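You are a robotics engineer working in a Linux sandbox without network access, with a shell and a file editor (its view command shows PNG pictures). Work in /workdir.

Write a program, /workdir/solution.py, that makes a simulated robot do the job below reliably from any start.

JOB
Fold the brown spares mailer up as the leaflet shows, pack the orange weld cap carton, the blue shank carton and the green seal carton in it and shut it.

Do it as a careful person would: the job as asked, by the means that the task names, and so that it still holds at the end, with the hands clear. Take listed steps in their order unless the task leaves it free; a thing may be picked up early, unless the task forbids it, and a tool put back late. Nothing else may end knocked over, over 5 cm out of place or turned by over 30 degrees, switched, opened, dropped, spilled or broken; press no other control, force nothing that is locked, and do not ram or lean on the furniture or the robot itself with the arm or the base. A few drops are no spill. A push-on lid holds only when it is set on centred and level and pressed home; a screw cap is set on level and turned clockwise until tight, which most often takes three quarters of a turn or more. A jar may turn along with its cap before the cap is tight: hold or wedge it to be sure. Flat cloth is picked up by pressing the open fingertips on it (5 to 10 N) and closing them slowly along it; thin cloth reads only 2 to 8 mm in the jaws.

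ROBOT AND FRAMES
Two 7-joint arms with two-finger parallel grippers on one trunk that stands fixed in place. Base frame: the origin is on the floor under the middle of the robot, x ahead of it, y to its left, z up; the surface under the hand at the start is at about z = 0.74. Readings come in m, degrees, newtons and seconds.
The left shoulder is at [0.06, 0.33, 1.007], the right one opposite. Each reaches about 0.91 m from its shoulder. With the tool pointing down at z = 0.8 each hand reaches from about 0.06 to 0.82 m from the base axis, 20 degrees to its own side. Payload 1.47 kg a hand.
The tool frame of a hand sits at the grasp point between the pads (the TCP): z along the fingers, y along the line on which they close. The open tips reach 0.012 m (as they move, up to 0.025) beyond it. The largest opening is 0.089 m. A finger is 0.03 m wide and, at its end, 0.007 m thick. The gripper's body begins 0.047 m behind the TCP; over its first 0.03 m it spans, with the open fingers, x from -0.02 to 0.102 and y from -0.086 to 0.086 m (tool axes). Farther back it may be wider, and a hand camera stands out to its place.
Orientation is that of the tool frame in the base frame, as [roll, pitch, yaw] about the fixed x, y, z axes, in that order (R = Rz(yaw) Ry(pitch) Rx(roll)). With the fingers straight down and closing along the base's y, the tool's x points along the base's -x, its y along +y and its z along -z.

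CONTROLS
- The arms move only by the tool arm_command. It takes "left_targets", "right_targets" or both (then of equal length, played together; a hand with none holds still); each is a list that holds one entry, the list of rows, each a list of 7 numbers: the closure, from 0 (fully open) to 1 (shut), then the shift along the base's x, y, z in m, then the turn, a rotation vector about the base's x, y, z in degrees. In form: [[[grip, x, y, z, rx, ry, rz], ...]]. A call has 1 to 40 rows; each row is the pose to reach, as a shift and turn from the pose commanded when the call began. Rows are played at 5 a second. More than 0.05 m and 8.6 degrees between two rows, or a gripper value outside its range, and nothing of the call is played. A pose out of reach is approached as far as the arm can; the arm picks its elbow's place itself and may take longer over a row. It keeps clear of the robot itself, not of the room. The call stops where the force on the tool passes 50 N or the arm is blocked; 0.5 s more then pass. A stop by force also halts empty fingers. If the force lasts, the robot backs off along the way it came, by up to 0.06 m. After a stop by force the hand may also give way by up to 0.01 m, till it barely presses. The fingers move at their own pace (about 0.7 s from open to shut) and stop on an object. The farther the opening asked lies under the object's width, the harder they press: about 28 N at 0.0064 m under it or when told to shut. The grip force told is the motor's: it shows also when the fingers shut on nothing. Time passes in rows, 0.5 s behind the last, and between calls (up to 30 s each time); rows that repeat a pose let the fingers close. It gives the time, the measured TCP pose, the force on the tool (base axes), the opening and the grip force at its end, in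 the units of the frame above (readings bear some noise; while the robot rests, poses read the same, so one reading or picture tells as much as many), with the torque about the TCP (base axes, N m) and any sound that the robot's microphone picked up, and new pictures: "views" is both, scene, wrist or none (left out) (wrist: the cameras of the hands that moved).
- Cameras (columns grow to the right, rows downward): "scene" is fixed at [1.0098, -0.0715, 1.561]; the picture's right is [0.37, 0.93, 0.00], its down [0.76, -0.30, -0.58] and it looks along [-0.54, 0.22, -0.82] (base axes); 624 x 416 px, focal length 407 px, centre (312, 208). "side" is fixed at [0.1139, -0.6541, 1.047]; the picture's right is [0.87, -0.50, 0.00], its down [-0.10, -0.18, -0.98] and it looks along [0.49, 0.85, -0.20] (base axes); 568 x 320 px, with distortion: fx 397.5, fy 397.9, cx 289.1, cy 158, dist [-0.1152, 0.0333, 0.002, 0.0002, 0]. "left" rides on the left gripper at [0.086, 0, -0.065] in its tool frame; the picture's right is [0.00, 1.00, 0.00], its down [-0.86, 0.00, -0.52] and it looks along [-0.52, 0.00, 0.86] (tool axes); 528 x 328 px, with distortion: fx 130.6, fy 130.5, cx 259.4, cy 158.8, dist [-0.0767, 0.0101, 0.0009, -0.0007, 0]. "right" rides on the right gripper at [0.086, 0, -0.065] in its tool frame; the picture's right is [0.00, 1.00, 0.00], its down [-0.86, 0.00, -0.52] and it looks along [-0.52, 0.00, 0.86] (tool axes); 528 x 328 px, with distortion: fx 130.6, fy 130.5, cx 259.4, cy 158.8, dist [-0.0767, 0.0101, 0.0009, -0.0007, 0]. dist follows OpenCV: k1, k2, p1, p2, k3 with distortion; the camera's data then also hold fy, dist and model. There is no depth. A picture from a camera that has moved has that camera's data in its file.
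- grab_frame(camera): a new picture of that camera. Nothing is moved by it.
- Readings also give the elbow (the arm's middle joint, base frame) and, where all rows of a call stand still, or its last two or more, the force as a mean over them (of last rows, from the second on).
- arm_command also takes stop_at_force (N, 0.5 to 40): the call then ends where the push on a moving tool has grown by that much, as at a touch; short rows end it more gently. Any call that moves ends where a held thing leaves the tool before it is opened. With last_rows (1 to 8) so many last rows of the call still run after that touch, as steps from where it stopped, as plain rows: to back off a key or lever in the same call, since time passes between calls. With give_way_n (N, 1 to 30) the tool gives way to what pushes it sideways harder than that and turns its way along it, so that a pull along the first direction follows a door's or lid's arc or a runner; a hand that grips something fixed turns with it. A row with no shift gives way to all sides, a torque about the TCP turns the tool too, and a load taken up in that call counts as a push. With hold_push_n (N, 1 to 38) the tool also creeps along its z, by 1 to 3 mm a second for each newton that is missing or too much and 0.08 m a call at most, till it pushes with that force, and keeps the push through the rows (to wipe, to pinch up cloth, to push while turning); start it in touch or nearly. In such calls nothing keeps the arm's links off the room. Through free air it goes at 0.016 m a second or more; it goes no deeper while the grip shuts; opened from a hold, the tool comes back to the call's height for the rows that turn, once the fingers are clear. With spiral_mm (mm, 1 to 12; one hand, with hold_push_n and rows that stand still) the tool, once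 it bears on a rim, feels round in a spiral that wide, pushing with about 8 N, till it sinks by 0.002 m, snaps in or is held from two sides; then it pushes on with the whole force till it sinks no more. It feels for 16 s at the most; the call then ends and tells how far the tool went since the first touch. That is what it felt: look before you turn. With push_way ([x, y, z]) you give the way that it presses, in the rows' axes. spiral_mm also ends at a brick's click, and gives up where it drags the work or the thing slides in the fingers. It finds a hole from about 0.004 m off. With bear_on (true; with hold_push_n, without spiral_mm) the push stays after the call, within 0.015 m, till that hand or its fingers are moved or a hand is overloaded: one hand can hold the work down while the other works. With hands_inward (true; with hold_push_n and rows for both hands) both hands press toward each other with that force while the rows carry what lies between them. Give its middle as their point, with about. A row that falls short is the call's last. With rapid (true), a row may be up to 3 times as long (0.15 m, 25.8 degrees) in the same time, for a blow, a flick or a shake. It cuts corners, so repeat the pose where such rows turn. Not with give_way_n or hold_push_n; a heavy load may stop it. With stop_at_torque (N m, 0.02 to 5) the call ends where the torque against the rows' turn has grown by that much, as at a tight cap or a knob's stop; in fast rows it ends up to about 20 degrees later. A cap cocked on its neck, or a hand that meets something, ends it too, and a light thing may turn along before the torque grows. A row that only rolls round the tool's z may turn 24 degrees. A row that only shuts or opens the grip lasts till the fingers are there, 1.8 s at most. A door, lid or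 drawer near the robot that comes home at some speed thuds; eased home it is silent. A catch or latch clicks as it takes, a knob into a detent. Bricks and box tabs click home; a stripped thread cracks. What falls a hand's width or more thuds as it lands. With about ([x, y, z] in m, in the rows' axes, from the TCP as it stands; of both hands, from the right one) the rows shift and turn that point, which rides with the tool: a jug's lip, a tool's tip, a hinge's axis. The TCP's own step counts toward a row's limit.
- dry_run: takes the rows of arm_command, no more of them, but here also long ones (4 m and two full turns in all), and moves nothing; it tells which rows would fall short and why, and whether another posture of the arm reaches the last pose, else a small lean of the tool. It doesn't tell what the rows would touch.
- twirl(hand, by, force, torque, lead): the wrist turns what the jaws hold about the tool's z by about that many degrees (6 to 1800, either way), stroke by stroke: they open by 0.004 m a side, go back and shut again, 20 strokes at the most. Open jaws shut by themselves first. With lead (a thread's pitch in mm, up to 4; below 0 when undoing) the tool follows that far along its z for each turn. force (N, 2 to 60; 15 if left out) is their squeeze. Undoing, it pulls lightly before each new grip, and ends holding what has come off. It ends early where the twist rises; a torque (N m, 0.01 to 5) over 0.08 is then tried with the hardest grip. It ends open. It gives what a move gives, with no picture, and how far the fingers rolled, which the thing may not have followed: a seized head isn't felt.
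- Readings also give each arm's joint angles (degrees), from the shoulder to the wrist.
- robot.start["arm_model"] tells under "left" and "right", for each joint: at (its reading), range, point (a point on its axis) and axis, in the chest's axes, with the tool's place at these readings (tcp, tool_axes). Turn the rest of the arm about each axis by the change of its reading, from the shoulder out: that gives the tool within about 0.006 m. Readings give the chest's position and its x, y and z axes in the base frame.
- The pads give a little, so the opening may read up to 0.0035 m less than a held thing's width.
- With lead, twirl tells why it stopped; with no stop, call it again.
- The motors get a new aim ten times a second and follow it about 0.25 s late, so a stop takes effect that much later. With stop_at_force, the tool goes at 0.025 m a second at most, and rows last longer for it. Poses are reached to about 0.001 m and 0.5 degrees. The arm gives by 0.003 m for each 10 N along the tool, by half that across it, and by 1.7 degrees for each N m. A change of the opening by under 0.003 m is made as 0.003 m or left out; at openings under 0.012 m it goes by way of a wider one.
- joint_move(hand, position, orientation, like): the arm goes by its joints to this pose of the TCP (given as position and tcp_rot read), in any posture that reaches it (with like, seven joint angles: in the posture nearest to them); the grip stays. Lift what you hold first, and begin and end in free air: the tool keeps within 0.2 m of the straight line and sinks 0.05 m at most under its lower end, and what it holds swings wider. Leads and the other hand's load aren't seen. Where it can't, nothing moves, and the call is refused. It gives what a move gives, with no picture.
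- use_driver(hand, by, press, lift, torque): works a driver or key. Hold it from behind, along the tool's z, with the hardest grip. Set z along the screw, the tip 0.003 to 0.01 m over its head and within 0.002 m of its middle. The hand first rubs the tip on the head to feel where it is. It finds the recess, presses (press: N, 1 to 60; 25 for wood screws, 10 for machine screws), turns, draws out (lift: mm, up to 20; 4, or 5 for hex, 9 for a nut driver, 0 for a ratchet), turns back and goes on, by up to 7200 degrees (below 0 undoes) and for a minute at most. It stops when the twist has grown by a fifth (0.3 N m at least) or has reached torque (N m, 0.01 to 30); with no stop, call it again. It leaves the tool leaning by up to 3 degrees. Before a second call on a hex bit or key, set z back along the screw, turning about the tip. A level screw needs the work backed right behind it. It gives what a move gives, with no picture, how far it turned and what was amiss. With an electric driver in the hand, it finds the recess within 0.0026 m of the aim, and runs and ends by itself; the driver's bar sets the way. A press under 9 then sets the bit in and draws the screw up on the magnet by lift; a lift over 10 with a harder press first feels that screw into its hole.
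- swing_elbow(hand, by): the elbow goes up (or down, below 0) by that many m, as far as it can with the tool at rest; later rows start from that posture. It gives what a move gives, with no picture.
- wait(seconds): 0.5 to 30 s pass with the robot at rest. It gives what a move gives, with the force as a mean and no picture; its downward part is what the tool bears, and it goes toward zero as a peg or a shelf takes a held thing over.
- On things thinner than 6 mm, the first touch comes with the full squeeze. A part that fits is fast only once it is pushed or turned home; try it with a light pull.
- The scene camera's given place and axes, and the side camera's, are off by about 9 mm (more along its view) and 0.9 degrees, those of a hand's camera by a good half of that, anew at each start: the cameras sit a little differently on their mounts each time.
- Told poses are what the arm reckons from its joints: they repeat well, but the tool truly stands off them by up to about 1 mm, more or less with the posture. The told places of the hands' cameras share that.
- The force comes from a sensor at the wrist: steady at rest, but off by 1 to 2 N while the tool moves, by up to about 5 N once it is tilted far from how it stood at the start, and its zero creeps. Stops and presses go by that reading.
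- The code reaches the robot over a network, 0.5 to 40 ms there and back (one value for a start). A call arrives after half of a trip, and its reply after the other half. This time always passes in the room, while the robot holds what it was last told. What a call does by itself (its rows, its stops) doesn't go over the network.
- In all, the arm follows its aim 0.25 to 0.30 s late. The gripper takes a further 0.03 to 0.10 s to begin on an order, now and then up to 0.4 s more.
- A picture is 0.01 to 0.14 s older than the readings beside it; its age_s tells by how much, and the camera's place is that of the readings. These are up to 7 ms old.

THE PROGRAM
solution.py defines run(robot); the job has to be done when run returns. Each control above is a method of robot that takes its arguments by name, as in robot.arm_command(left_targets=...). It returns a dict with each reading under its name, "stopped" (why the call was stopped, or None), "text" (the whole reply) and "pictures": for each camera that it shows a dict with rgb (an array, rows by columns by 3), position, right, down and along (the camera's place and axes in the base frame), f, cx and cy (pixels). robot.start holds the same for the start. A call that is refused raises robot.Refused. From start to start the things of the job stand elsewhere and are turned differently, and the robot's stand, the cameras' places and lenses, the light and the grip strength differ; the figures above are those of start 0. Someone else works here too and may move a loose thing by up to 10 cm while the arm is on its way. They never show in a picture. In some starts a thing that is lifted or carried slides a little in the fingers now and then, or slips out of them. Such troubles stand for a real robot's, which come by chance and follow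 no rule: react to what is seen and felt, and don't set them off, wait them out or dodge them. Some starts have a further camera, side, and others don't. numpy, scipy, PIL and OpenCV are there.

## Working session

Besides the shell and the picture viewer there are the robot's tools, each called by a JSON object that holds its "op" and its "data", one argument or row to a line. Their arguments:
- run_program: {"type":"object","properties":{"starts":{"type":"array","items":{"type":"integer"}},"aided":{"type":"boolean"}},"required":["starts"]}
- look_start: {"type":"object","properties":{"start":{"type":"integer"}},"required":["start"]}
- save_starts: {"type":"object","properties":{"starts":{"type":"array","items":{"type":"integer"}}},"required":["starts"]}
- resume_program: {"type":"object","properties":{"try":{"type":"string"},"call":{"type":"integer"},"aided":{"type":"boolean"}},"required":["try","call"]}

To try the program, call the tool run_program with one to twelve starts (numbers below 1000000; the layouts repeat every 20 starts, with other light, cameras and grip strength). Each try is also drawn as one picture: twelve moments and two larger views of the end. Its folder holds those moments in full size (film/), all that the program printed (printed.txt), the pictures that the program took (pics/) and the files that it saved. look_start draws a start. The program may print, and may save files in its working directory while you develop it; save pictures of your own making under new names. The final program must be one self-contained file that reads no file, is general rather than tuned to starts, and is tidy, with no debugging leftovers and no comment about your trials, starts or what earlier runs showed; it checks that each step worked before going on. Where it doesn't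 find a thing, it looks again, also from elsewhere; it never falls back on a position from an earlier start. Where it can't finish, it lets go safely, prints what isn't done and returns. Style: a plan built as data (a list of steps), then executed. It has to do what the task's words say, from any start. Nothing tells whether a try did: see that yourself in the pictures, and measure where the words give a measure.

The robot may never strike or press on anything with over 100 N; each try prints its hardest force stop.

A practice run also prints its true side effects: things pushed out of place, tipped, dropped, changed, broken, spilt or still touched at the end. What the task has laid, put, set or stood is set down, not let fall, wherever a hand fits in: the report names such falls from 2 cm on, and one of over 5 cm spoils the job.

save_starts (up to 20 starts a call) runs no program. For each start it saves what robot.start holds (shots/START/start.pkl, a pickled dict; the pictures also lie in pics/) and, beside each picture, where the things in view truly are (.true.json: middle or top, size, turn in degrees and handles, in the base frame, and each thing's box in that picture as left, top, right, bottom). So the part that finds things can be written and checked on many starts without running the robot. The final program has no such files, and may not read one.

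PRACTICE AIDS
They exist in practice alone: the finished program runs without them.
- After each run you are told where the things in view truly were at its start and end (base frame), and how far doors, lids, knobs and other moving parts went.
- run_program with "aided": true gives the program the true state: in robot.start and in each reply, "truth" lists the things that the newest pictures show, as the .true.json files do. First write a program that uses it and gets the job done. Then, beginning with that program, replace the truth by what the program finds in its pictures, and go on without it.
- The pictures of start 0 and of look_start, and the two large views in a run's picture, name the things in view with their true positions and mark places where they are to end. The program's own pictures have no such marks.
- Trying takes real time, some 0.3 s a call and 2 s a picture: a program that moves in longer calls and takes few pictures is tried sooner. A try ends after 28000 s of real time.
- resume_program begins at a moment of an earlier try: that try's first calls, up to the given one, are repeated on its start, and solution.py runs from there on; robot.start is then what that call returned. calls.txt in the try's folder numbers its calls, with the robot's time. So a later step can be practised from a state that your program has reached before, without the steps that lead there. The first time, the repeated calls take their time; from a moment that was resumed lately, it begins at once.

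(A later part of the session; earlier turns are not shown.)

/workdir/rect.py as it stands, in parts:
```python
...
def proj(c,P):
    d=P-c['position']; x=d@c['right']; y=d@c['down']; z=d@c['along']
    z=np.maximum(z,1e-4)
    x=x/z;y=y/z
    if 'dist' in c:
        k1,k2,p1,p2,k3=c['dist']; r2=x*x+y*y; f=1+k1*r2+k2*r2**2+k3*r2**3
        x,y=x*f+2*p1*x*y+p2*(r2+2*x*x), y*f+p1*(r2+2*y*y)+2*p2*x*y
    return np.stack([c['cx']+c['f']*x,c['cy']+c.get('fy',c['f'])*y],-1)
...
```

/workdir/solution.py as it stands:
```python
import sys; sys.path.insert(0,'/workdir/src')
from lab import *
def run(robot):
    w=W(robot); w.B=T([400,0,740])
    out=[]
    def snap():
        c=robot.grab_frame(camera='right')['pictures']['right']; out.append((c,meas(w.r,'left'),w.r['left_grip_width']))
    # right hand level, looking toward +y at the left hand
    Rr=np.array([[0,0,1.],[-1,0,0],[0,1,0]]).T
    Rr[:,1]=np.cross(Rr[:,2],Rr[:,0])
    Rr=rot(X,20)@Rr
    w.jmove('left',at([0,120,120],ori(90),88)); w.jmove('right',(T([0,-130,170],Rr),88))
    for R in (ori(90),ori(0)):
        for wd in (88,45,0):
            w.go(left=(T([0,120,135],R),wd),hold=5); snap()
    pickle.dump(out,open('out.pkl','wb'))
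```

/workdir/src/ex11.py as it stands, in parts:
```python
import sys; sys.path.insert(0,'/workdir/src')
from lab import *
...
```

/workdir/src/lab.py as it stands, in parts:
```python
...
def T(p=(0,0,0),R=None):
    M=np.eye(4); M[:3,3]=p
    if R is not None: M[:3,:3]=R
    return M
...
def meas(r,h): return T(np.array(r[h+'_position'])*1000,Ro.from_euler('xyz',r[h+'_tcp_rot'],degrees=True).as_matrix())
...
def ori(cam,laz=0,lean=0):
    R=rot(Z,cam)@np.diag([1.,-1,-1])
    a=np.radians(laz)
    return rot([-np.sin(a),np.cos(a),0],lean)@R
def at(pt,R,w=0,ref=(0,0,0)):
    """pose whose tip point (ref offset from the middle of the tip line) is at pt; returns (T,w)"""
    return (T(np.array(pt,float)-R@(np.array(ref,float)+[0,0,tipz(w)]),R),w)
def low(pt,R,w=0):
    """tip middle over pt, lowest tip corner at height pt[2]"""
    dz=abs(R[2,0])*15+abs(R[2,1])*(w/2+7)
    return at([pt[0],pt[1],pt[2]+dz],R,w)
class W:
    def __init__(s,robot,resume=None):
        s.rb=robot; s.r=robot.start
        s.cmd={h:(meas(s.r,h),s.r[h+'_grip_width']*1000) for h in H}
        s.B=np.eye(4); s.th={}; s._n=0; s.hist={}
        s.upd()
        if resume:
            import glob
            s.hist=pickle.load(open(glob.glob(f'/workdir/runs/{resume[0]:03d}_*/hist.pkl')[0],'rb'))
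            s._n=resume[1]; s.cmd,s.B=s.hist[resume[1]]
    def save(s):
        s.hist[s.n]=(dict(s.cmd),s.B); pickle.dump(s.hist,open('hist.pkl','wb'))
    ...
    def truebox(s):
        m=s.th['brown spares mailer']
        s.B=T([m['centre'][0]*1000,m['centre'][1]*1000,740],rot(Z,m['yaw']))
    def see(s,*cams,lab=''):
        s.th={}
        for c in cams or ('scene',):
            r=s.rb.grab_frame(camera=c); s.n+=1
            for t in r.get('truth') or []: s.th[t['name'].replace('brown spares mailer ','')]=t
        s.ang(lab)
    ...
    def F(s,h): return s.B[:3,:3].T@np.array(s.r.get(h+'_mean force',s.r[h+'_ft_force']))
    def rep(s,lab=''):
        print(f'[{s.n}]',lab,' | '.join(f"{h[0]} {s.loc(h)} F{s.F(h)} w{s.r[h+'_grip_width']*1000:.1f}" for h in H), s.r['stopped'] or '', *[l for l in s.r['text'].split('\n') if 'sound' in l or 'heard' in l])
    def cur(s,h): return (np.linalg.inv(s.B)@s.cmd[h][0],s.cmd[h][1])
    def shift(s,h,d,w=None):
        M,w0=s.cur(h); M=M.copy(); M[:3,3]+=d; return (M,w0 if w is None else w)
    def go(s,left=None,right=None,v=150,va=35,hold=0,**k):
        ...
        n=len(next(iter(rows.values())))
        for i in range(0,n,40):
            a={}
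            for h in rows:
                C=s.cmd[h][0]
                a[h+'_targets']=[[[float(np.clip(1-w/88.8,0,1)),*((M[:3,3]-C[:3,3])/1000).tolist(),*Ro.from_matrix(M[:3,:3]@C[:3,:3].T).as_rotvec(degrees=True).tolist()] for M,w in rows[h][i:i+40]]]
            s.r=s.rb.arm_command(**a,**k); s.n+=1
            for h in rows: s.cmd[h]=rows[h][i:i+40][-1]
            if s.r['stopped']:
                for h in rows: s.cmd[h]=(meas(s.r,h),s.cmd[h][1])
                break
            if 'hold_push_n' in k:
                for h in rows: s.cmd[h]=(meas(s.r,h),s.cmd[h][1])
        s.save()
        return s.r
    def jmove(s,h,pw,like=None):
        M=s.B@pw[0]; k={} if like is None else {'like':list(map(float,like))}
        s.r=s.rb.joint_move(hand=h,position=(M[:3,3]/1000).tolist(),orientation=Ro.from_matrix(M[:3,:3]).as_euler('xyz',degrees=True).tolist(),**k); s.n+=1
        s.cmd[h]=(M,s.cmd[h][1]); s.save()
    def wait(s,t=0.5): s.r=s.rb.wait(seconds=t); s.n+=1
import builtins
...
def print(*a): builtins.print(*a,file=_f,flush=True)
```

{"op": "run_program", "data": {
  "starts": [11],
  "aided": true
}}

```text
start 11: the program ran to its end; ended at 24 s after 14 calls; force stops 0; side effects: none; picture: runs/019_start11/film.png
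truly, at the start (base frame, m): brown spares mailer middle [0.445, 0.05, 0.741], turned -99.0 degrees; orange weld cap carton middle [0.409, 0.374, 0.753], turned 71.0 degrees; brown spares mailer inside top [0.449, 0.05, 0.743], turned -99.0 degrees; blue shank carton middle [0.387, -0.355, 0.753], turned 2.0 degrees; green seal carton middle [0.615, 0.353, 0.75], turned -17.0 degrees; brown spares mailer right wall top middle [0.422, -0.096, 0.741], turned to 0.0 degrees (shut 90.0, open 0.0); brown spares mailer right inner wall middle [0.418, -0.124, 0.741], turned to 0.0 degrees (shut 90.0, open 0.0); brown spares mailer right outer wall middle [0.427, -0.067, 0.741], turned to -0.0 degrees (shut 90.0, open 0.0); brown spares mailer right back ear middle [0.505, -0.074, 0.741], turned to 0.0 degrees (shut 90.0, open 0.0); brown spares mailer right front ear middle [0.35, -0.049, 0.741], turned to -0.0 degrees (shut 90.0, open 0.0); brown spares mailer left inner wall middle [0.473, 0.224, 0.741], turned to 0.0 degrees (shut 90.0, open 0.0); brown spares mailer right lid wing middle [0.586, -0.074, 0.741], turned to 0.0 degrees (shut 90.0, open 0.0); brown spares mailer left wall top middle [0.468, 0.196, 0.741], turned to 0.0 degrees (shut 90.0, open 0.0); brown spares mailer back wall middle [0.524, 0.038, 0.741], turned to -0.0 degrees (shut 90.0, open 0.0); brown spares mailer left back ear middle [0.54, 0.15, 0.741], turned to 0.0 degrees (shut 90.0, open 0.0); brown spares mailer left outer wall middle [0.464, 0.168, 0.741], turned to -0.0 degrees (shut 90.0, open 0.0)
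truly, at the end (base frame, m): brown spares mailer middle [0.445, 0.05, 0.741], turned -99.0 degrees; orange weld cap carton middle [0.409, 0.374, 0.753], turned 71.0 degrees; brown spares mailer inside top [0.449, 0.05, 0.743], turned -99.0 degrees; blue shank carton middle [0.387, -0.355, 0.753], turned 2.0 degrees; green seal carton middle [0.615, 0.353, 0.75], turned -17.0 degrees; brown spares mailer left front ear middle [0.386, 0.174, 0.741], turned to -0.0 degrees (shut 90.0, open 0.0); brown spares mailer front wall middle [0.367, 0.063, 0.741], turned to 0.0 degrees (shut 90.0, open 0.0); brown spares mailer left outer wall middle [0.464, 0.168, 0.741], turned to -0.0 degrees (shut 90.0, open 0.0); brown spares mailer left wall top middle [0.468, 0.196, 0.741], turned to 0.0 degrees (shut 90.0, open 0.0); brown spares mailer right inner wall middle [0.418, -0.124, 0.741], turned to 0.0 degrees (shut 90.0, open 0.0); brown spares mailer right wall top middle [0.422, -0.096, 0.741], turned to 0.0 degrees (shut 90.0, open 0.0); brown spares mailer right outer wall middle [0.427, -0.067, 0.741], turned to -0.0 degrees (shut 90.0, open 0.0); brown spares mailer left inner wall middle [0.473, 0.224, 0.741], turned to 0.0 degrees (shut 90.0, open 0.0); brown spares mailer right front ear middle [0.35, -0.049, 0.741], turned to -0.0 degrees (shut 90.0, open 0.0); brown spares mailer left back ear middle [0.54, 0.15, 0.741], turned to 0.0 degrees (shut 90.0, open 0.0); brown spares mailer back wall middle [0.524, 0.038, 0.741], turned to -0.0 degrees (shut 90.0, open 0.0)
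truly, parts that move: brown spares mailer right wall top turns from 90 (shut) to 0 (open) degrees: 0 at the start, 0 to 0 on the way, 0 at the end; brown spares mailer right inner wall turns from 90 (shut) to 0 (open) degrees: 0 at the start, 0 to 0 on the way, 0 at the end; brown spares mailer right outer wall turns from 90 (shut) to 0 (open) degrees: -0 at the start, -0 to -0 on the way, -0 at the end; brown spares mailer right back ear turns from 90 (shut) to 0 (open) degrees: 0 at the start, 0 to 0 on the way, 0 at the end; brown spares mailer right front ear turns from 90 (shut) to 0 (open) degrees: -0 at the start, -0 to -0 on the way, -0 at the end; brown spares mailer left inner wall turns from 90 (shut) to 0 (open) degrees: 0 at the start, 0 to 0 on the way, 0 at the end; brown spares mailer right lid wing turns from 90 (shut) to 0 (open) degrees: 0 at the start, 0 to 0 on the way, 0 at the end; brown spares mailer left wall top turns from 90 (shut) to 0 (open) degrees: 0 at the start, 0 to 0 on the way, 0 at the end
```

```bash
cd /workdir; cat > /tmp/g.py <<'E'
import sys; sys.path.insert(0,'/workdir')
import pickle,numpy as np,cv2
from rect import proj
o=pickle.load(open('runs/019_start11/out.pkl','rb'))
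ims=[]
for k,(c,M,wd) in enumerate(o):
    a=np.arange(-130,130,0.6); zs=np.arange(-290,40,0.6)
    A,Zz=np.meshgrid(a,zs)
    ax=0 if k<3 else 1
    P=M[:3,3]+A[...,None]*M[:3,ax]+Zz[...,None]*M[:3,2]
    uv=proj(c,P/1000).astype(np.float32)
    im=cv2.remap(c['rgb'],uv[...,0],uv[...,1],cv2.INTER_CUBIC)[:,:,::-1].copy()
    im=(255*(im/255.)**0.6).astype(np.uint8)
    for x in range(-120,121,20):
        px=int((x+130)/.6); cv2.line(im,(px,0),(px,im.shape[0]),(0,0,255) if x==0 else (255,120,0),1) if x%40==0 else None; cv2.putText(im,str(x),(px-10,10),0,.33,(0,255,255))
    for z in range(-280,40,20):
        py=int((z+290)/.6); cv2.line(im,(0,py),(im.shape[1] if z%40==0 else 10,py),(255,120,0)); cv2.putText(im,str(z),(12,py+4),0,.35,(0,255,255))
    ims.append(im)
cv2.imwrite('v/g.png',np.hstack([ims[i] for i in (0,3,4,5)]))
E
python3 /tmp/g.py
```

```text
(no output)
```

View /workdir/v/g.png

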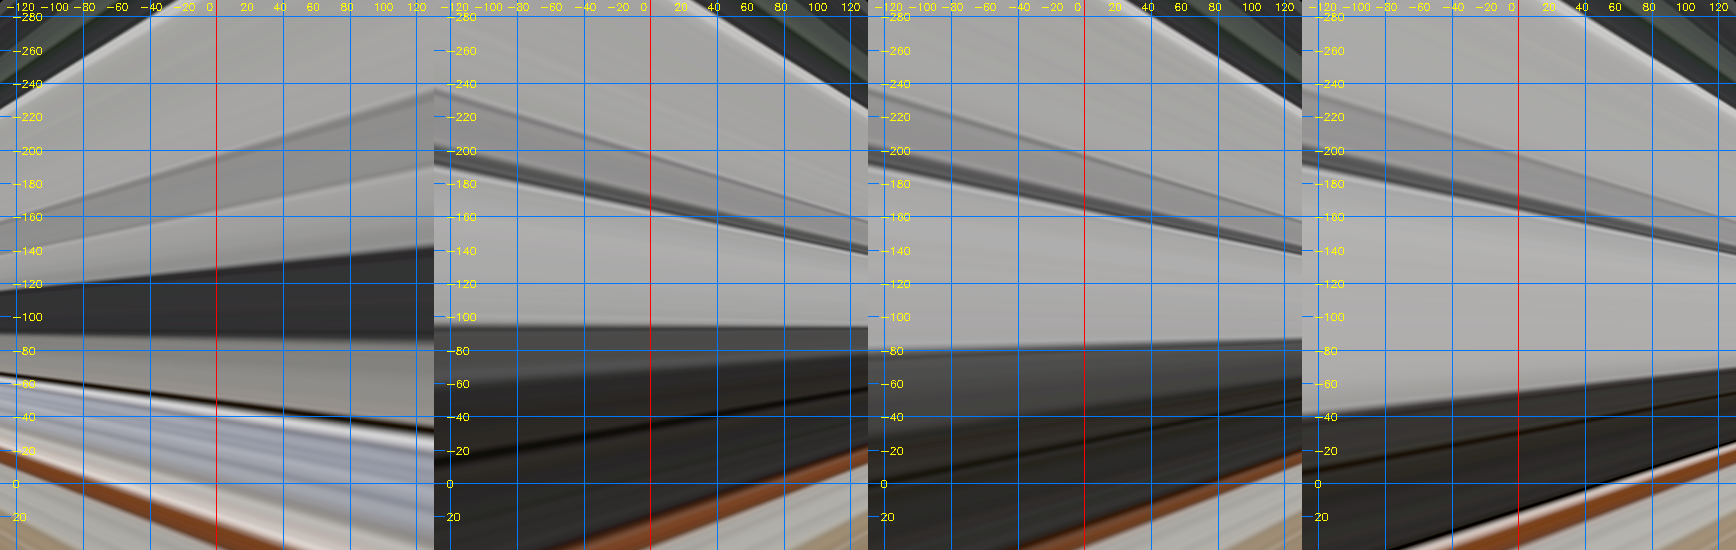

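```bash
cd /workdir; sed -i 's/ax=0 if k<3 else 1/ax=1 if k<3 else 0/; s/(0,3,4,5)/(0,1,2,5)/' /tmp/g.py; python3 /tmp/g.py
```

```text
(no output)
```

View /workdir/v/g.png

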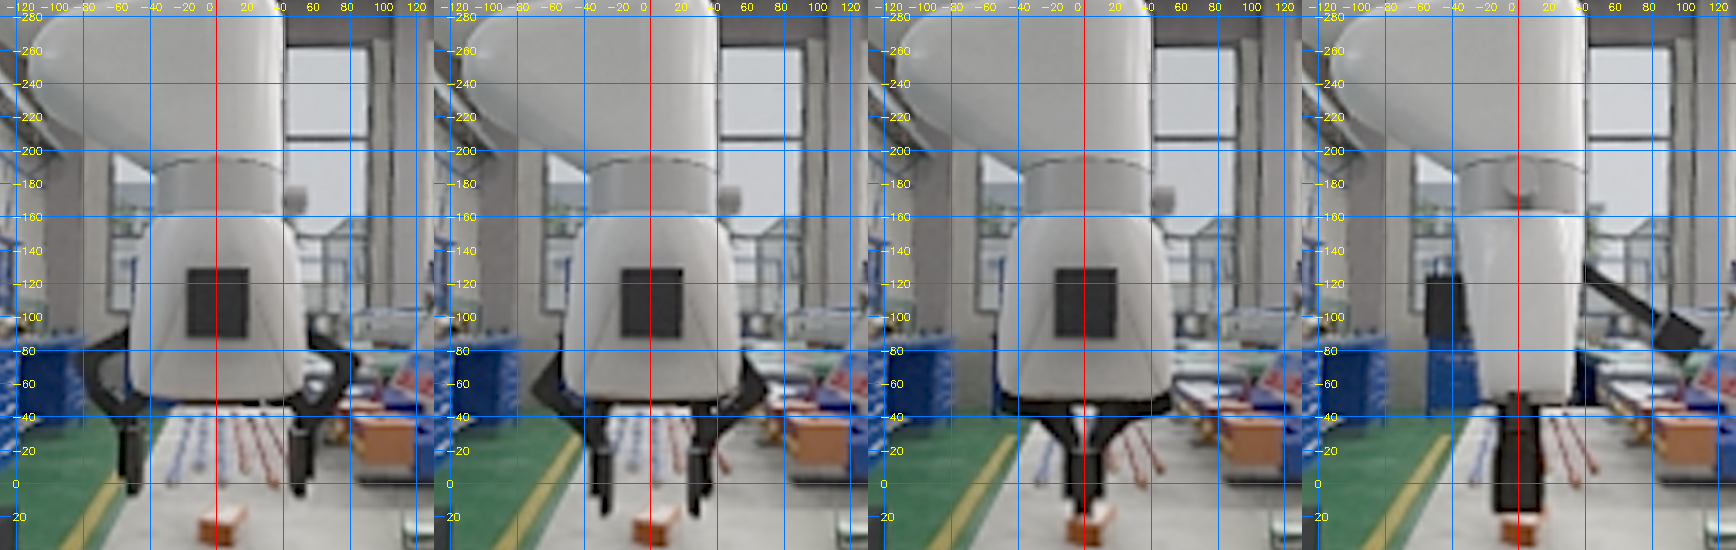

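```bash
cd /workdir
cat > src/ex12.py <<'E'
import sys; sys.path.insert(0,'/workdir/src')
from lab import *
cs=lambda a:(np.cos(np.radians(a)),np.sin(np.radians(a)))
HZ=1.4
def tilt(w):
    RL=ori(90,90,15); RR=ori(-90)
    w.jmove('left',at([-30,90,150],RL,88)); w.jmove('right',at([30,-125,150],RR))
    w.go(low([-30,80,10],RL,88),at([30,-112,15],RR,0,(-15,0,0)))
    w.go(low([-30,79,-5],RL,88),at([30,-109,0],RR,0,(-15,0,0)),v=20,hold=2); w.rep('hold')
    P=lambda y,z:at([30,y,z],RR,0,(-15,0,0))
    F0=w.F('right')
    for y in np.arange(-105,-95,1.):
        w.go(right=P(y,0),hold=2)
        if w.F('right')[1]-F0[1]<-3: break
    w.rep(f'in {y}')
    r=54.1-y; a0=0
    def arc(a):
        c,s=cs(a); return P(54.1-r*c-HZ*s,HZ+r*s-HZ*c)
    for a in (5,15,28,42,55):
        w.go(right=[arc(b) for b in np.linspace(a0,a,6)[1:]],v=60,hold=2); w.rep(f'{a}'); a0=a
        c,s=cs(a); F=w.F('right')-F0; N=-F[1]*c+F[2]*s
        r+=np.clip((N-3.5)*0.6,-1.5,1.5)
    w.see('right')
    M=w.cur('right')[0]
    w.go(right=w.shift('right',[0,-40,10]),v=60,hold=3); w.see('right')
def under(w):
    R=ori(0,-90,40)
    ref=(0,7,0) if (R@[0,1,0])[2]>0 else (0,-7,0)
    P=lambda y,z:at([30,y,z],R,0,ref)
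    w.go(right=[P(-135,90),P(-125,13),P(-88,11.5)],hold=1); w.rep('under'); w.see('right')
    RL=ori(90,90,15)
    w.go(left=low([-30,82,40],RL,88),v=60); w.see('right')
    w.go(left=low([-30,5,55],RL,88)); w.go(left=low([-30,3,-5],RL,88),v=40,hold=2); w.rep('hold'); w.see('right')
    w.go(right=[P(-54.1-36*cs(a)[0]-1.25*cs(a)[1],HZ+36*cs(a)[1]) for a in (25,35,45,55,62)],v=50,hold=2); w.rep('60'); w.see('right')
    w.go(right=[P(-100,25),P(-130,30),P(-130,90)]); w.see('right')
def sweep(w,sg,x,pts,lab):
    R=ori(0)
    def P(a,s,edge):
        c,sn=cs(a)
        if edge: y=s*c+1.25*sn+(12 if edge>10 else 7); z=s*sn-1.25*c-edge
        else: y=s*c+1.25*sn+6*sn; z=s*sn-1.25*c
        return at([x,sg*(54.1+y),HZ+z],R)
    w.go(right=[P(*p) for p in pts],v=90,hold=2); w.rep(lab); w.see('right')
def run(robot):
    w=W(robot); w.truebox()
    tilt(w); under(w)
    RL=ori(180,180,20); R=ori(0)
    w.go(left=[low([-30,5,70],ori(90,90,15),70),low([-175,0,70],RL,70),low([-175,0,12],RL,70)],va=40)
    w.see('right'); w.truebox()
    w.go(left=low([-177,0,-5],RL,70),v=20,hold=2); w.rep('hold')
    w.go(right=[at([10,-100,150],R),at([-10,275,130],R),at([-10,275,5],R)])
    sweep(w,1,-10,[(11,200,35),(20,200,32),(30,200,28),(40,200,23)],'b40')
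    sweep(w,1,-10,[(50,200,18),(60,200,14),(75,200,16),(90,200,22)],'b90')
    sweep(w,1,-10,[(a,178,0) for a in (100,112,125,140)],'b140')
    sweep(w,1,-10,[(145,130,0),(150,80,0),(155,40,0),(165,40,0),(172,40,0)],'b172')
    w.go(right=[at([-10,50,45],R),at([-10,120,80],R),at([-10,130,230],R)]); w.see('right')
    w.go(right=[at([-30,-125,230],R),at([-30,-125,3],R)]); w.see('right')
    sweep(w,-1,-30,[(16,50.5,12),(30,50.5,12),(45,50.5,11),(60,50.5,11),(75,50.5,12),(90,50.5,14)],'f90')
    sweep(w,-1,-30,[(a,38,0) for a in (105,120,135,150,163,172)],'f172')
    w.go(right=[at([-30,-45,35],R),at([-30,-80,50],R),at([-30,-100,100],R)]); w.see('right','left')
E
cp src/ex12.py solution.py
cat > L <<'E'
#!/bin/bash
cat $(ls -d /workdir/runs/* | tail -${1:-1} | head -1)/log.txt | sed 's/  */ /g; s/\[ /[/g; s/ \]/]/g'
E
```

```text
(no output)
```

{"op": "run_program", "data": {
  "starts": [11],
  "aided": true
}}

```text
start 11: the program ran to its end; ended at 74 s after 52 calls; force stops 2, the hardest at 75 N; side effects: none; picture: runs/020_start11/film.png
truly, at the start (base frame, m): brown spares mailer middle [0.445, 0.05, 0.741], turned -99.0 degrees; orange weld cap carton middle [0.409, 0.374, 0.753], turned 71.0 degrees; brown spares mailer inside top [0.449, 0.05, 0.743], turned -99.0 degrees; blue shank carton middle [0.387, -0.355, 0.753], turned 2.0 degrees; green seal carton middle [0.615, 0.353, 0.75], turned -17.0 degrees; brown spares mailer right wall top middle [0.422, -0.096, 0.741], turned to 0.0 degrees (shut 90.0, open 0.0); brown spares mailer right inner wall middle [0.418, -0.124, 0.741], turned to 0.0 degrees (shut 90.0, open 0.0); brown spares mailer right outer wall middle [0.427, -0.067, 0.741], turned to -0.0 degrees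 (shut 90.0, open 0.0); brown spares mailer right back ear middle [0.505, -0.074, 0.741], turned to 0.0 degrees (shut 90.0, open 0.0); brown spares mailer right front ear middle [0.35, -0.049, 0.741], turned to -0.0 degrees (shut 90.0, open 0.0); brown spares mailer left inner wall middle [0.473, 0.224, 0.741], turned to 0.0 degrees (shut 90.0, open 0.0); brown spares mailer right lid wing middle [0.586, -0.074, 0.741], turned to 0.0 degrees (shut 90.0, open 0.0); brown spares mailer left wall top middle [0.468, 0.196, 0.741], turned to 0.0 degrees (shut 90.0, open 0.0); brown spares mailer back wall middle [0.524, 0.038, 0.741], turned to -0.0 degrees (shut 90.0, open 0.0); brown spares mailer left back ear middle [0.54, 0.15, 0.741], turned to 0.0 degrees (shut 90.0, open 0.0); brown spares mailer left outer wall middle [0.464, 0.168, 0.741], turned to -0.0 degrees (shut 90.0, open 0.0)
truly, at the end (base frame, m): brown spares mailer middle [0.447, 0.049, 0.742], turned -99.0 degrees; orange weld cap carton middle [0.409, 0.374, 0.753], turned 71.0 degrees; brown spares mailer inside top [0.451, 0.048, 0.743], turned -99.0 degrees; blue shank carton middle [0.387, -0.355, 0.753], turned 2.0 degrees; green seal carton middle [0.615, 0.353, 0.75], turned -17.0 degrees; brown spares mailer left inner wall middle [0.474, 0.223, 0.742], turned to -0.0 degrees (shut 90.0, open 0.0); brown spares mailer left wall top middle [0.47, 0.195, 0.742], turned to -0.0 degrees (shut 90.0, open 0.0); brown spares mailer left outer wall middle [0.465, 0.167, 0.742], turned to 0.0 degrees (shut 90.0, open 0.0); brown spares mailer left back ear middle [0.542, 0.149, 0.742], turned to 0.1 degrees (shut 90.0, open 0.0); brown spares mailer left front ear middle [0.387, 0.173, 0.742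], turned to -0.0 degrees (shut 90.0, open 0.0); brown spares mailer left lid wing middle [0.619, 0.124, 0.742], turned to 0.1 degrees (shut 90.0, open 0.0); brown spares mailer back wall middle [0.526, 0.037, 0.741], turned to -0.0 degrees (shut 90.0, open 0.0); brown spares mailer front wall middle [0.369, 0.061, 0.742], turned to 1.0 degrees (shut 90.0, open 0.0); brown spares mailer lid middle [0.603, 0.025, 0.742], turned to 0.5 degrees (shut 90.0, open 0.0); brown spares mailer tuck flap middle [0.676, 0.014, 0.743], turned to -0.0 degrees (shut 90.0, open 0.0); brown spares mailer right outer wall middle [0.429, -0.069, 0.742], turned to 0.0 degrees (shut 90.0, open 0.0)
truly, parts that move: brown spares mailer right wall top turns from 90 (shut) to 0 (open) degrees: 0 at the start, 0 to 0 on the way, -0 at the end; brown spares mailer right inner wall turns from 90 (shut) to 0 (open) degrees: 0 at the start, 0 to 0 on the way, 0 at the end; brown spares mailer right outer wall turns from 90 (shut) to 0 (open) degrees: -0 at the start, -0 to -0 on the way, 0 at the end; brown spares mailer right back ear turns from 90 (shut) to 0 (open) degrees: 0 at the start, 0 to 0 on the way, 0 at the end; brown spares mailer right front ear turns from 90 (shut) to 0 (open) degrees: -0 at the start, -0 to -0 on the way, -0 at the end; brown spares mailer left inner wall turns from 90 (shut) to 0 (open) degrees: 0 at the start, 0 to 0 on the way, -0 at the end; brown spares mailer right lid wing turns from 90 (shut) to 0 (open) degrees: 0 at the start, 0 to 0 on the way, 0 at the end; brown spares mailer left wall top turns from 90 (shut) to 0 (open) degrees: 0 at the start, 0 to 0 on the way, -0 at the end
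```

```bash
cd /workdir; ./L
```

```text
[4] hold l [-29.9 80.9 6.1] F[-0.9 -4.6 12.7] w89.1 | r [30.4 -123.8 0.] F[0.3 0. 0.] w0.0 
[10] in -100.0 l [-29.5 82.3 5.9] F[-0. -1.2 10.5] w89.1 | r [30.6 -117. 0.2] F[0.2 -3.7 0.8] w0.0 
[11] 5 l [-29.5 82.4 5.9] F[0. -1.2 10.6] w89.1 | r [30.6 -116.2 13.] F[0.3 -3.2 -0.4] w0.0 
[12] 15 l [-29.7 82.4 6.1] F[0.1 -1. 10.6] w89.1 | r [30.6 -109.8 39.6] F[-0. -0.2 0.2] w0.0 
[13] 28 l [-29.7 82.4 6.1] F[0.1 -1. 10.5] w89.1 | r [30. -96.2 71.5] F[-0.3 0.1 0.1] w0.0 
[14] 42 l [-29.7 82.4 6.1] F[0.2 -0.9 10.7] w89.1 | r [30.6 -92.4 75.2] F[-0.1 -0.4 -0.4] w0.0 
[15] 55 l [-29.7 82.4 6.1] F[-0. -1. 10.5] w89.1 | r [30.6 -92.7 75.2] F[-0.1 -0.4 -0.3] w0.0 
[16] [0.448, 0.049, 0.742] -99.0 0 fw=1 lid=1
[18] [0.448, 0.049, 0.742] -99.0 0 fw=1 lid=1
[19] under l [-29.7 82.4 6.1] F[0.1 0.4 9.2] w89.1 | r [30.2 -162.6 -40.1] F[8.3 -32.1 9.3] w0.0 
[20] [0.448, 0.049, 0.742] -99.0 0 fw=1 lid=1
[22] [0.446, 0.05, 0.742] -99.0 0 fw=1 lid=1
[24] hold l [-29.8 4.6 5.9] F[-2.1 -6.1 16.3] w89.1 | r [30.2 -162.6 -40.1] F[9.4 -32.8 9.6] w0.0 
[25] [0.448, 0.049, 0.741] -99.0 0 fw=1
[26] 60 l [-29.3 6. 6.5] F[-0.1 -0.8 2.3] w88.8 | r [31.4 -163.1 -37.] F[-1.2 -1.8 0.6] w0.0 stopped in row 6 (right hand): the force on the tool passed its limit at 55 N (the readings are from after the stop); the commanded pose is now the measured one
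[27] [0.448, 0.049, 0.741] -99.0 0 fw=1
[29] [0.447, 0.049, 0.741] -99.0 0 fw=1
[31] [0.447, 0.049, 0.742] -99.0 0 fw=1
[32] hold l [-176.2 2. 8.5] F[0.4 0.5 -0.5] w69.9 | r [34.3 -164.6 -14.1] F[1.8 -2. 10.] w0.0 
[34] b40 l [-176.2 2.2 8.3] F[0.4 0.4 -0.4] w69.9 | r [4.9 -35.7 238.] F[-0.1 -0. 0.2] w0.0 
[35] [0.447, 0.049, 0.742] -99.0 0 fw=1
[36] b90 l [-176.3 2.1 8.3] F[0.4 0.4 -0.4] w69.9 | r [4.5 -188.5 311.6] F[0.1 -0.4 0.1] w0.0 
[37] [0.447, 0.049, 0.742] -99.0 0 fw=1
[38] b140 l [-176.3 2.1 8.3] F[0.5 0.5 -0.3] w69.9 | r [4.9 -333.4 248.9] F[-0.3 -0.1 -0.1] w0.0 
[39] [0.447, 0.049, 0.742] -99.0 0 fw=1
[40] b172 l [-176.3 2.1 8.3] F[0.5 0.5 -0.3] w69.9 | r [4.6 -240.6 139.8] F[0. -0.1 -0.1] w0.0 
[41] [0.447, 0.049, 0.742] -99.0 0 fw=1
[43] [0.447, 0.049, 0.742] -99.0 0 fw=1
[45] [0.447, 0.049, 0.742] -99.0 0 fw=1
[46] f90 l [-176.4 2.2 8.2] F[0.5 0.4 -0.4] w69.9 | r [-14.9 -322.8 169.9] F[-0.1 0.1 -0.1] w0.0 
[47] [0.447, 0.049, 0.742] -99.0 0 fw=1
[48] f172 l [-176.4 2.2 8.2] F[0.4 0.3 -0.4] w69.9 | r [-15.4 -273.5 139.8] F[-0. 0.3 0.4] w0.0 
[49] [0.447, 0.049, 0.742] -99.0 0 fw=1
[52] [0.447, 0.049, 0.742] -99.0 0 fw=1
```

```bash
cd /workdir; sed -n 12,20p runs/020*/calls.txt | cut -c1-400; cat runs/020*/printed.txt | head; cat geo.py | head -40
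```

```text
12 19.3 s arm_command
13 21.3 s arm_command
14 22.2 s arm_command
15 23.0 s arm_command
16 23.0 s grab_frame
17 25.0 s arm_command
18 25.0 s grab_frame
19 29.5 s arm_command
20 29.6 s grab_frame
import json,numpy as np,collections
acc=collections.defaultdict(list)
for i in range(20):
    T={}
    for c in ['scene','left','right','side']:
        d=json.load(open(f'/workdir/shots/{i}/pics/000_{c}.true.json'))
        for t in d['things']: T[t['name']]=t
    m=T['brown spares mailer']
    l=np.array(T['brown spares mailer left inner wall']['handles'][0]) if 'brown spares mailer left inner wall' in T else None
    r=np.array(T['brown spares mailer right inner wall']['handles'][0]) if 'brown spares mailer right inner wall' in T else None
    a=np.radians(m['yaw'])
    if l is not None and r is not None: a=np.arctan2(*(r-l)[[1,0]])
    R=np.array([[np.cos(a),-np.sin(a),0],[np.sin(a),np.cos(a),0],[0,0,1]])
    c=np.array(m['centre'])
    for n,t in T.items():
        if 'mailer ' in n:
            for k in ['centre','pivot','top']:
                if k in t: acc[n[20:],k].append(R.T@(np.array(t[k])-c))
            if 'handles' in t: acc[n[20:],'h'].append(R.T@(np.array(t['handles'][0])-c))
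            if 'axis' in t: acc[n[20:],'axis'].append(R.T@(np.array(t['axis']))/1000)
            if 'shut_open' in t: acc[n[20:],'so'].append(np.array(t['shut_open']+[t['now']])/1000)
for k in sorted(acc): print(k,len(acc[k]),np.round(np.mean(acc[k],0)*1000,1),np.round(np.std(acc[k],0)*1000,1))
```

View /workdir/runs/020_start11/film.png

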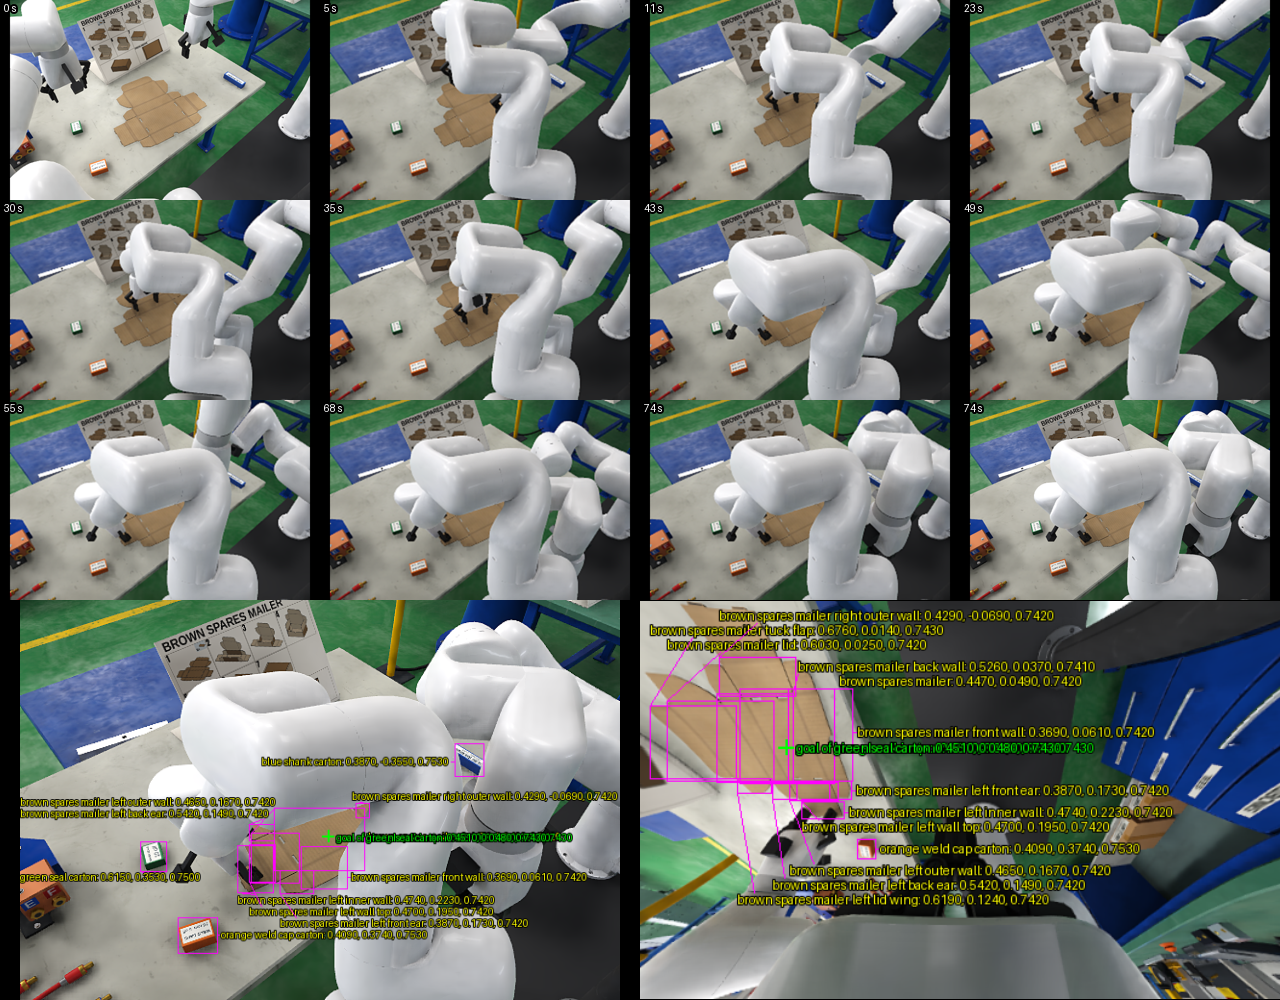

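```bash
cd /workdir; python3 - <<'E'
import pickle,numpy as np
np.set_printoptions(precision=4,suppress=True)
s=pickle.load(open('shots/11/start.pkl','rb'))
print(s.keys())
m=s['arm_model']
for k,v in m.items():
    if isinstance(v,dict):
        print(k)
        for kk,vv in v.items(): print('  ',kk,vv)
    else: print(k,v)
print(s.get('text'))
for i in range(20):
    s=pickle.load(open(f'shots/{i}/start.pkl','rb'))
    print(i,s['left_joint angles'],s['right_joint angles'],s['left_position'],s['right_position'],s['chest position'])
E
```

```text
dict_keys(['stopped', 'text', 't', 'left_position', 'left_tcp_rot', 'left_ft_force', 'left_ft_torque', 'left_grip_width', 'left_grip_force', 'left_joint angles', 'left_elbow', 'right_position', 'right_tcp_rot', 'right_ft_force', 'right_ft_torque', 'right_grip_width', 'right_grip_force', 'right_joint angles', 'right_elbow', 'chest position', 'chest axes', 'pictures', 'arm_model'])
left
   at [108.07, -49.28, -81.91, 102.67, -48.67, 87.74, -147.05]
   range [[-175.0, 175.0], [-116.0, 118.0], [-175.0, 175.0], [-3.0, 181.0], [-175.0, 175.0], [-95.0, 178.0], [-175.0, 175.0]]
   point [[0.06, 0.33, 0.0], [0.06, 0.33, 0.0], [0.1289, 0.5411, 0.1911], [0.1768, 0.5204, 0.1967], [0.4974, 0.3823, 0.2345], [0.4974, 0.3823, 0.2345], [0.5613, 0.341, 0.1375]]
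   axis [[0.0, 0.0, -1.0], [0.9507, -0.3102, 0.0], [-0.2351, -0.7206, -0.6523], [0.334, 0.5704, -0.7504], [-0.839, 0.5427, 0.039], [0.5431, 0.8396, 0.0], [-0.0004, 0.0002, 1.0]]
   slides [False, False, False, False, False, False, False]
   tcp [0.5613, 0.341, -0.0123]
   tool_axes [[-1.0, -0.0009, -0.0004], [-0.0009, 1.0, -0.0002], [0.0004, -0.0002, -1.0]]
right
   at [26.16, -4.79, 3.76, 115.27, 0.34, 69.47, -150.21]
   range [[-175.0, 175.0], [-116.0, 118.0], [-175.0, 175.0], [-3.0, 181.0], [-175.0, 175.0], [-95.0, 178.0], [-175.0, 175.0]]
   point [[0.06, -0.33, 0.0], [0.06, -0.33, 0.0], [0.038, -0.3408, 0.292], [0.0834, -0.3147, 0.2964], [0.3852, -0.1414, 0.2491], [0.3852, -0.1414, 0.2491], [0.4512, -0.1036, 0.1521]]
   axis [[0.0, 0.0, 1.0], [-0.4408, 0.8976, 0.0], [-0.0749, -0.0368, 0.9965], [-0.4985, 0.8669, -0.0055], [0.813, 0.4653, -0.35], [-0.4967, 0.8679, 0.0001], [0.0005, 0.0004, -1.0]]
   slides [False, False, False, False, False, False, False]
   tcp [0.4512, -0.1036, 0.0023]
   tool_axes [[-1.0, 0.0002, -0.0005], [0.0002, 1.0, 0.0004], [0.0005, 0.0004, -1.0]]
t: 0.0
left_position: [0.5613, 0.341, 0.9947]
left_tcp_rot: [180.0, 0.0, -179.9]
left_ft_force: [0.0, 0.0, 0.0]
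left_ft_torque: [0.0, 0.0, 0.0]
left_grip_width: 0.0888
left_grip_force: 0.0
left_joint angles: [108.1, -49.3, -81.9, 102.7, -48.7, 87.7, -147.0]
left_elbow: [0.1771, 0.52, 1.204]
right_position: [0.4513, -0.1034, 1.0092]
right_tcp_rot: [-180.0, 0.0, 180.0]
right_ft_force: [0.0, 0.0, 0.0]
right_ft_torque: [0.0, 0.0, 0.0]
right_grip_width: 0.0888
right_grip_force: 0.0
right_joint angles: [26.2, -4.8, 3.8, 115.3, 0.3, 69.5, -150.2]
right_elbow: [0.083, -0.315, 1.3029]
chest position: [-0.0, 0.0, 1.0069]
chest axes: [[1.0, 0.0, 0.0], [0.0, 1.0, 0.0], [0.0, 0.0, 1.0]]
0 [-49.8, -26.9, 34.6, 122.9, 15.1, 80.1, 159.0] [37.6, -11.3, 1.4, 110.5, 0.3, 80.8, -141.0] [0.4272, 0.3721, 1.0561] [0.3859, -0.064, 1.0794] [-0.0002, -0.0, 1.0069]
1 [82.0, -33.9, -58.2, 119.4, -28.7, 81.2, -146.5] [23.5, -1.1, 4.1, 109.6, 0.1, 71.5, -152.3] [0.46, 0.2719, 1.0343] [0.4784, -0.1107, 1.0193] [0.0, -0.0001, 1.007]
2 [77.4, -30.7, -56.7, 126.0, -26.4, 73.8, -147.2] [49.4, -17.7, -11.7, 115.7, -3.6, 81.7, -141.3] [0.4513, 0.2613, 0.9981] [0.3774, -0.1044, 1.0815] [0.0, -0.0001, 1.0069]
3 [31.9, -6.1, -2.6, 116.8, -0.3, 69.3, -150.6] [79.3, -33.9, -46.3, 122.5, -24.0, 83.1, -138.5] [0.4487, 0.1132, 1.0083] [0.4121, -0.2114, 1.0524] [-0.0001, -0.0, 1.007]
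4 [-39.8, -18.8, 22.8, 124.9, 7.5, 72.6, 159.7] [28.3, 6.6, 10.7, 94.7, -1.2, 78.7, -140.8] [0.4388, 0.4215, 1.0241] [0.4626, -0.0127, 1.0541] [-0.0002, 0.0, 1.007]
5 [65.3, -19.3, -43.6, 112.1, -13.3, 82.4, -154.8] [83.5, -16.6, -52.1, 122.7, -14.1, 68.3, -142.2] [0.4603, 0.2358, 1.0787] [0.44, -0.1434, 0.9931] [0.0, 0.0, 1.0069]
6 [38.8, -16.5, -14.9, 125.9, -4.4, 70.2, -154.1] [35.0, -6.4, -6.2, 120.2, -0.7, 66.1, -150.9] [0.4252, 0.1817, 1.012] [0.447, -0.1199, 0.9891] [0.0, 0.0002, 1.0068]
7 [39.6, -11.9, -13.4, 122.2, -3.0, 69.3, -152.3] [82.5, -24.4, -50.3, 122.5, -19.3, 74.5, -139.9] [0.4377, 0.153, 1.0096] [0.4301, -0.1704, 1.0198] [0.0, -0.0001, 1.0069]
8 [62.6, -30.7, -56.7, 123.8, -26.1, 75.7, -163.1] [36.0, -9.8, 3.8, 111.8, 0.6, 77.9, -140.4] [0.4583, 0.3704, 1.01] [0.3882, -0.0526, 1.0621] [0.0, 0.0, 1.0071]
9 [59.3, -35.9, -33.1, 123.8, -18.7, 87.6, -147.7] [37.7, -11.1, 1.5, 113.2, 0.3, 77.9, -140.9] [0.3843, 0.2577, 1.0822] [0.3865, -0.0623, 1.0621] [0.0, -0.0001, 1.007]
10 [71.5, -38.9, -53.6, 127.3, -30.9, 79.8, -149.1] [46.9, -8.4, -17.9, 118.3, -2.7, 69.8, -149.9] [0.4345, 0.3105, 1.0133] [0.4447, -0.1265, 1.0113] [-0.0, -0.0, 1.0069]
11 [108.1, -49.3, -81.9, 102.7, -48.7, 87.7, -147.0] [26.2, -4.8, 3.8, 115.3, 0.3, 69.5, -150.2] [0.5613, 0.341, 0.9947] [0.4513, -0.1034, 1.0092] [-0.0, 0.0, 1.0069]
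12 [68.2, 65.2, -114.7, 110.6, 57.5, 101.9, 128.5] [27.7, -1.4, 5.2, 105.8, 0.2, 75.6, -147.2] [0.5022, 0.383, 1.015] [0.4567, -0.0728, 1.0442] [0.0001, -0.0002, 1.0068]
13 [-82.1, -23.7, 62.4, 118.3, 21.8, 74.3, 152.1] [38.2, -6.7, 3.7, 109.9, 0.4, 76.7, -138.2] [0.4818, 0.4036, 1.015] [0.39, -0.0312, 1.054] [-0.0, 0.0, 1.0071]
14 [74.1, -27.3, -49.6, 123.3, -21.1, 76.2, -146.9] [36.4, -6.4, -8.0, 122.4, -1.0, 63.9, -151.2] [0.442, 0.232, 1.0245] [0.4461, -0.1238, 0.9768] [-0.0, -0.0, 1.007]
15 [110.8, -51.3, -84.3, 103.1, -51.1, 86.3, -145.3] [60.3, -24.8, -22.2, 120.5, -9.2, 82.8, -138.8] [0.5698, 0.3329, 0.9733] [0.3666, -0.138, 1.0794] [0.0001, -0.0001, 1.0069]
16 [39.7, -14.9, -14.2, 118.1, -3.7, 76.5, -153.1] [79.7, -32.9, -45.9, 120.0, -22.9, 84.7, -139.0] [0.4308, 0.168, 1.0508] [0.4132, -0.2072, 1.0657] [0.0, 0.0001, 1.0071]
17 [37.3, -23.3, -16.3, 126.3, -6.5, 76.2, -156.2] [83.0, -28.4, -49.3, 120.1, -21.5, 80.0, -138.6] [0.4078, 0.219, 1.0422] [0.4253, -0.1838, 1.0464] [0.0, -0.0001, 1.0069]
18 [69.2, -29.5, -47.3, 120.7, -21.4, 80.9, -150.6] [54.6, -10.4, -25.4, 117.8, -4.7, 71.7, -149.0] [0.4405, 0.2656, 1.0502] [0.4426, -0.1349, 1.0231] [-0.0, 0.0, 1.007]
19 [70.6, -48.9, -38.5, 126.1, -28.1, 95.1, -139.8] [26.4, -3.8, 4.2, 113.7, 0.2, 70.1, -149.4] [0.3634, 0.286, 1.0823] [0.4532, -0.0964, 1.0122] [0.0001, 0.0001, 1.0071]
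```

```bash
cd /workdir; python3 - <<'E'
s=open('src/lab.py').read()
s=s.replace("class W:\n",'''class Arm:
    def __init__(s,m,chest):
        s.q0=np.array(m['at']); s.lim=np.array(m['range']); s.ax=np.array(m['axis']); s.ax/=np.linalg.norm(s.ax,axis=1)[:,None]
        s.pt=(np.array(m['point'])+chest)*1000
        s.M=T((np.array(m['tcp'])+chest)*1000,Ro.from_matrix(np.array(m['tool_axes']).T).as_matrix())
    def fk(s,q,full=False):
        G=np.eye(4); P=[];A=[]
        for a,p,d in zip(s.ax,s.pt,np.array(q)-s.q0):
            P.append(G[:3,:3]@p+G[:3,3]); A.append(G[:3,:3]@a)
            R=cv2.Rodrigues(a*np.radians(d))[0]; G=G@T(p-R@p,R)
        return (G@s.M,np.array(P),np.array(A)) if full else G@s.M
    def ik(s,M,q,free=(0,1,3,4,5,6)):
        q=np.array(q,float); free=list(free)
        for i in range(80):
            C,P,A=s.fk(q,True)
            e=np.r_[(M[:3,3]-C[:3,3])/300,cv2.Rodrigues(M[:3,:3]@C[:3,:3].T)[0].ravel()]
            if np.abs(e).max()<1e-3: break
            J=np.r_[np.cross(A,C[:3,3]-P).T/300,A.T][:,free]
            d=np.degrees(np.linalg.solve(J.T@J+1e-3*np.eye(len(free)),J.T@e))
            q[free]+=d*min(1,20/np.abs(d).max())
        q[[0,2,4,6]]=(q[[0,2,4,6]]+180)%360-180
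        return q,np.abs(e).max()<2e-3 and (q>s.lim[:,0]).all() and (q<s.lim[:,1]).all()
    def posture(s,M,q3=0):
        for q7 in (0,120,-120):
            q,ok=s.ik(M,[35,10,q3,100,0,70,q7])
            if ok and q[5]>5: return q
        return None
class W:
''')
s=s.replace("s.B=np.eye(4); s.th={}","s.arm={h:Arm(pickle.load(open('/workdir/shots/11/start.pkl','rb'))['arm_model'][h],np.array([0,0,1.007])) for h in H}\n        s.B=np.eye(4); s.th={}")
s=s.replace("""            if s.r['stopped']:
""","""            err=max(np.linalg.norm(meas(s.r,h)[:3,3]-s.cmd[h][0][:3,3]) for h in rows)
            if not s.r['stopped'] and 'hold_push_n' not in k and (err>14 or 'measured one' in s.r['text'] or 'short' in s.r['text']) or s.r['stopped'] and 'stop_at_force' not in k:
                print('SHORT',s.n,s.r['text']); s.save(); raise SystemExit
            if s.r['stopped']:
""")
s=s.replace("""    def jmove(s,h,pw,like=None):
        M=s.B@pw[0]; k""","""    def jmove(s,h,pw,like=None,q3=0):
        M=s.B@pw[0]
        if like is None: like=s.arm[h].posture(M,q3)
        if like is None: print('no posture',h)
        k""")
s=s.replace("    def wait(s,","    def q(s): print('   q',*[np.round(s.r[h+'_joint angles']).astype(int) for h in H])\n    def wait(s,")
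open('src/lab.py','w').write(s)
E
cat > src/ex13.py <<'E'
import sys; sys.path.insert(0,'/workdir/src')
from lab import *
def run(robot):
    w=W(robot); w.truebox()
    RL=ori(180,180,15)
    w.jmove('left',at([-40,115,150],RL,88)); w.jmove('right',at([40,-110,150],ori(0))); w.q()
    w.go(low([-30,118,10],RL,88))
    w.go(low([-32,118,-7],RL,88),v=20,hold=2); w.rep('hold')
    def poke(name,R,wd,ref,z0=0):
        P=lambda y,z:at([40,y,z],R,wd,ref)
        w.go(right=P(-114,20),hold=3)
        w.go(right=P(-109,z0),v=30,hold=2); F0=w.F('right'); print(name,F0)
        for y in np.arange(-105,-95,1.):
            w.go(right=P(y,z0),hold=2)
            if w.F('right')[1]-F0[1]<-3.5: break
        o=[f'in {y} {w.F("right")}']
        w.go(right=P(y+.5,z0+13),v=30,hold=2); o+=[f'up {w.F("right")}']
        for i in range(2): w.wait(5); o+=[f'wait {w.F("right")}']
        for i in range(7):
            if w.F('right')[1]-F0[1]>-0.3: break
            w.go(right=P(y-i*.8,z0+13),hold=4); o+=[f'back {w.F("right")}']
        print('   ',' '.join(o)); w.go(right=P(-114,20))
    for th in (3.5,0,-6,-14):
        R=ori(0,-90,th); ref=(0,30,0) if (R@[0,1,0])[1]<0 else (0,-30,0)
        poke(f'pad {th}',R,60,ref)
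    w.go(right=at([40,-125,30],ori(-90)))
    poke('side',ori(-90),0,(-15,0,0))
    w.see('right'); w.q()
E
cp src/ex13.py solution.py; python3 -c "
import sys; sys.path.insert(0,'src')
from lab import *
s=pickle.load(open('shots/3/start.pkl','rb'))
for h in H:
    a=Arm(pickle.load(open('shots/11/start.pkl','rb'))['arm_model'][h],np.array([0,0,1.007]))
    print(a.fk(s[h+'_joint angles'])-meas(s,h)); print(a.posture(meas(s,h)))
"
```

```text
[[ 0.   0.   0.  -0.3]
 [ 0.  -0.   0.   0. ]
 [-0.   0.   0.   0.2]
 [ 0.   0.   0.   0. ]]
[  29.2   -6.     0.   116.8    0.    69.3 -150.8]
[[-0.   0.  -0.  -0.4]
 [ 0.  -0.  -0.   0.2]
 [ 0.  -0.  -0.   0. ]
 [ 0.   0.   0.   0. ]]
[  18.6  -21.     0.   123.8   -0.    77.1 -161.3]
```

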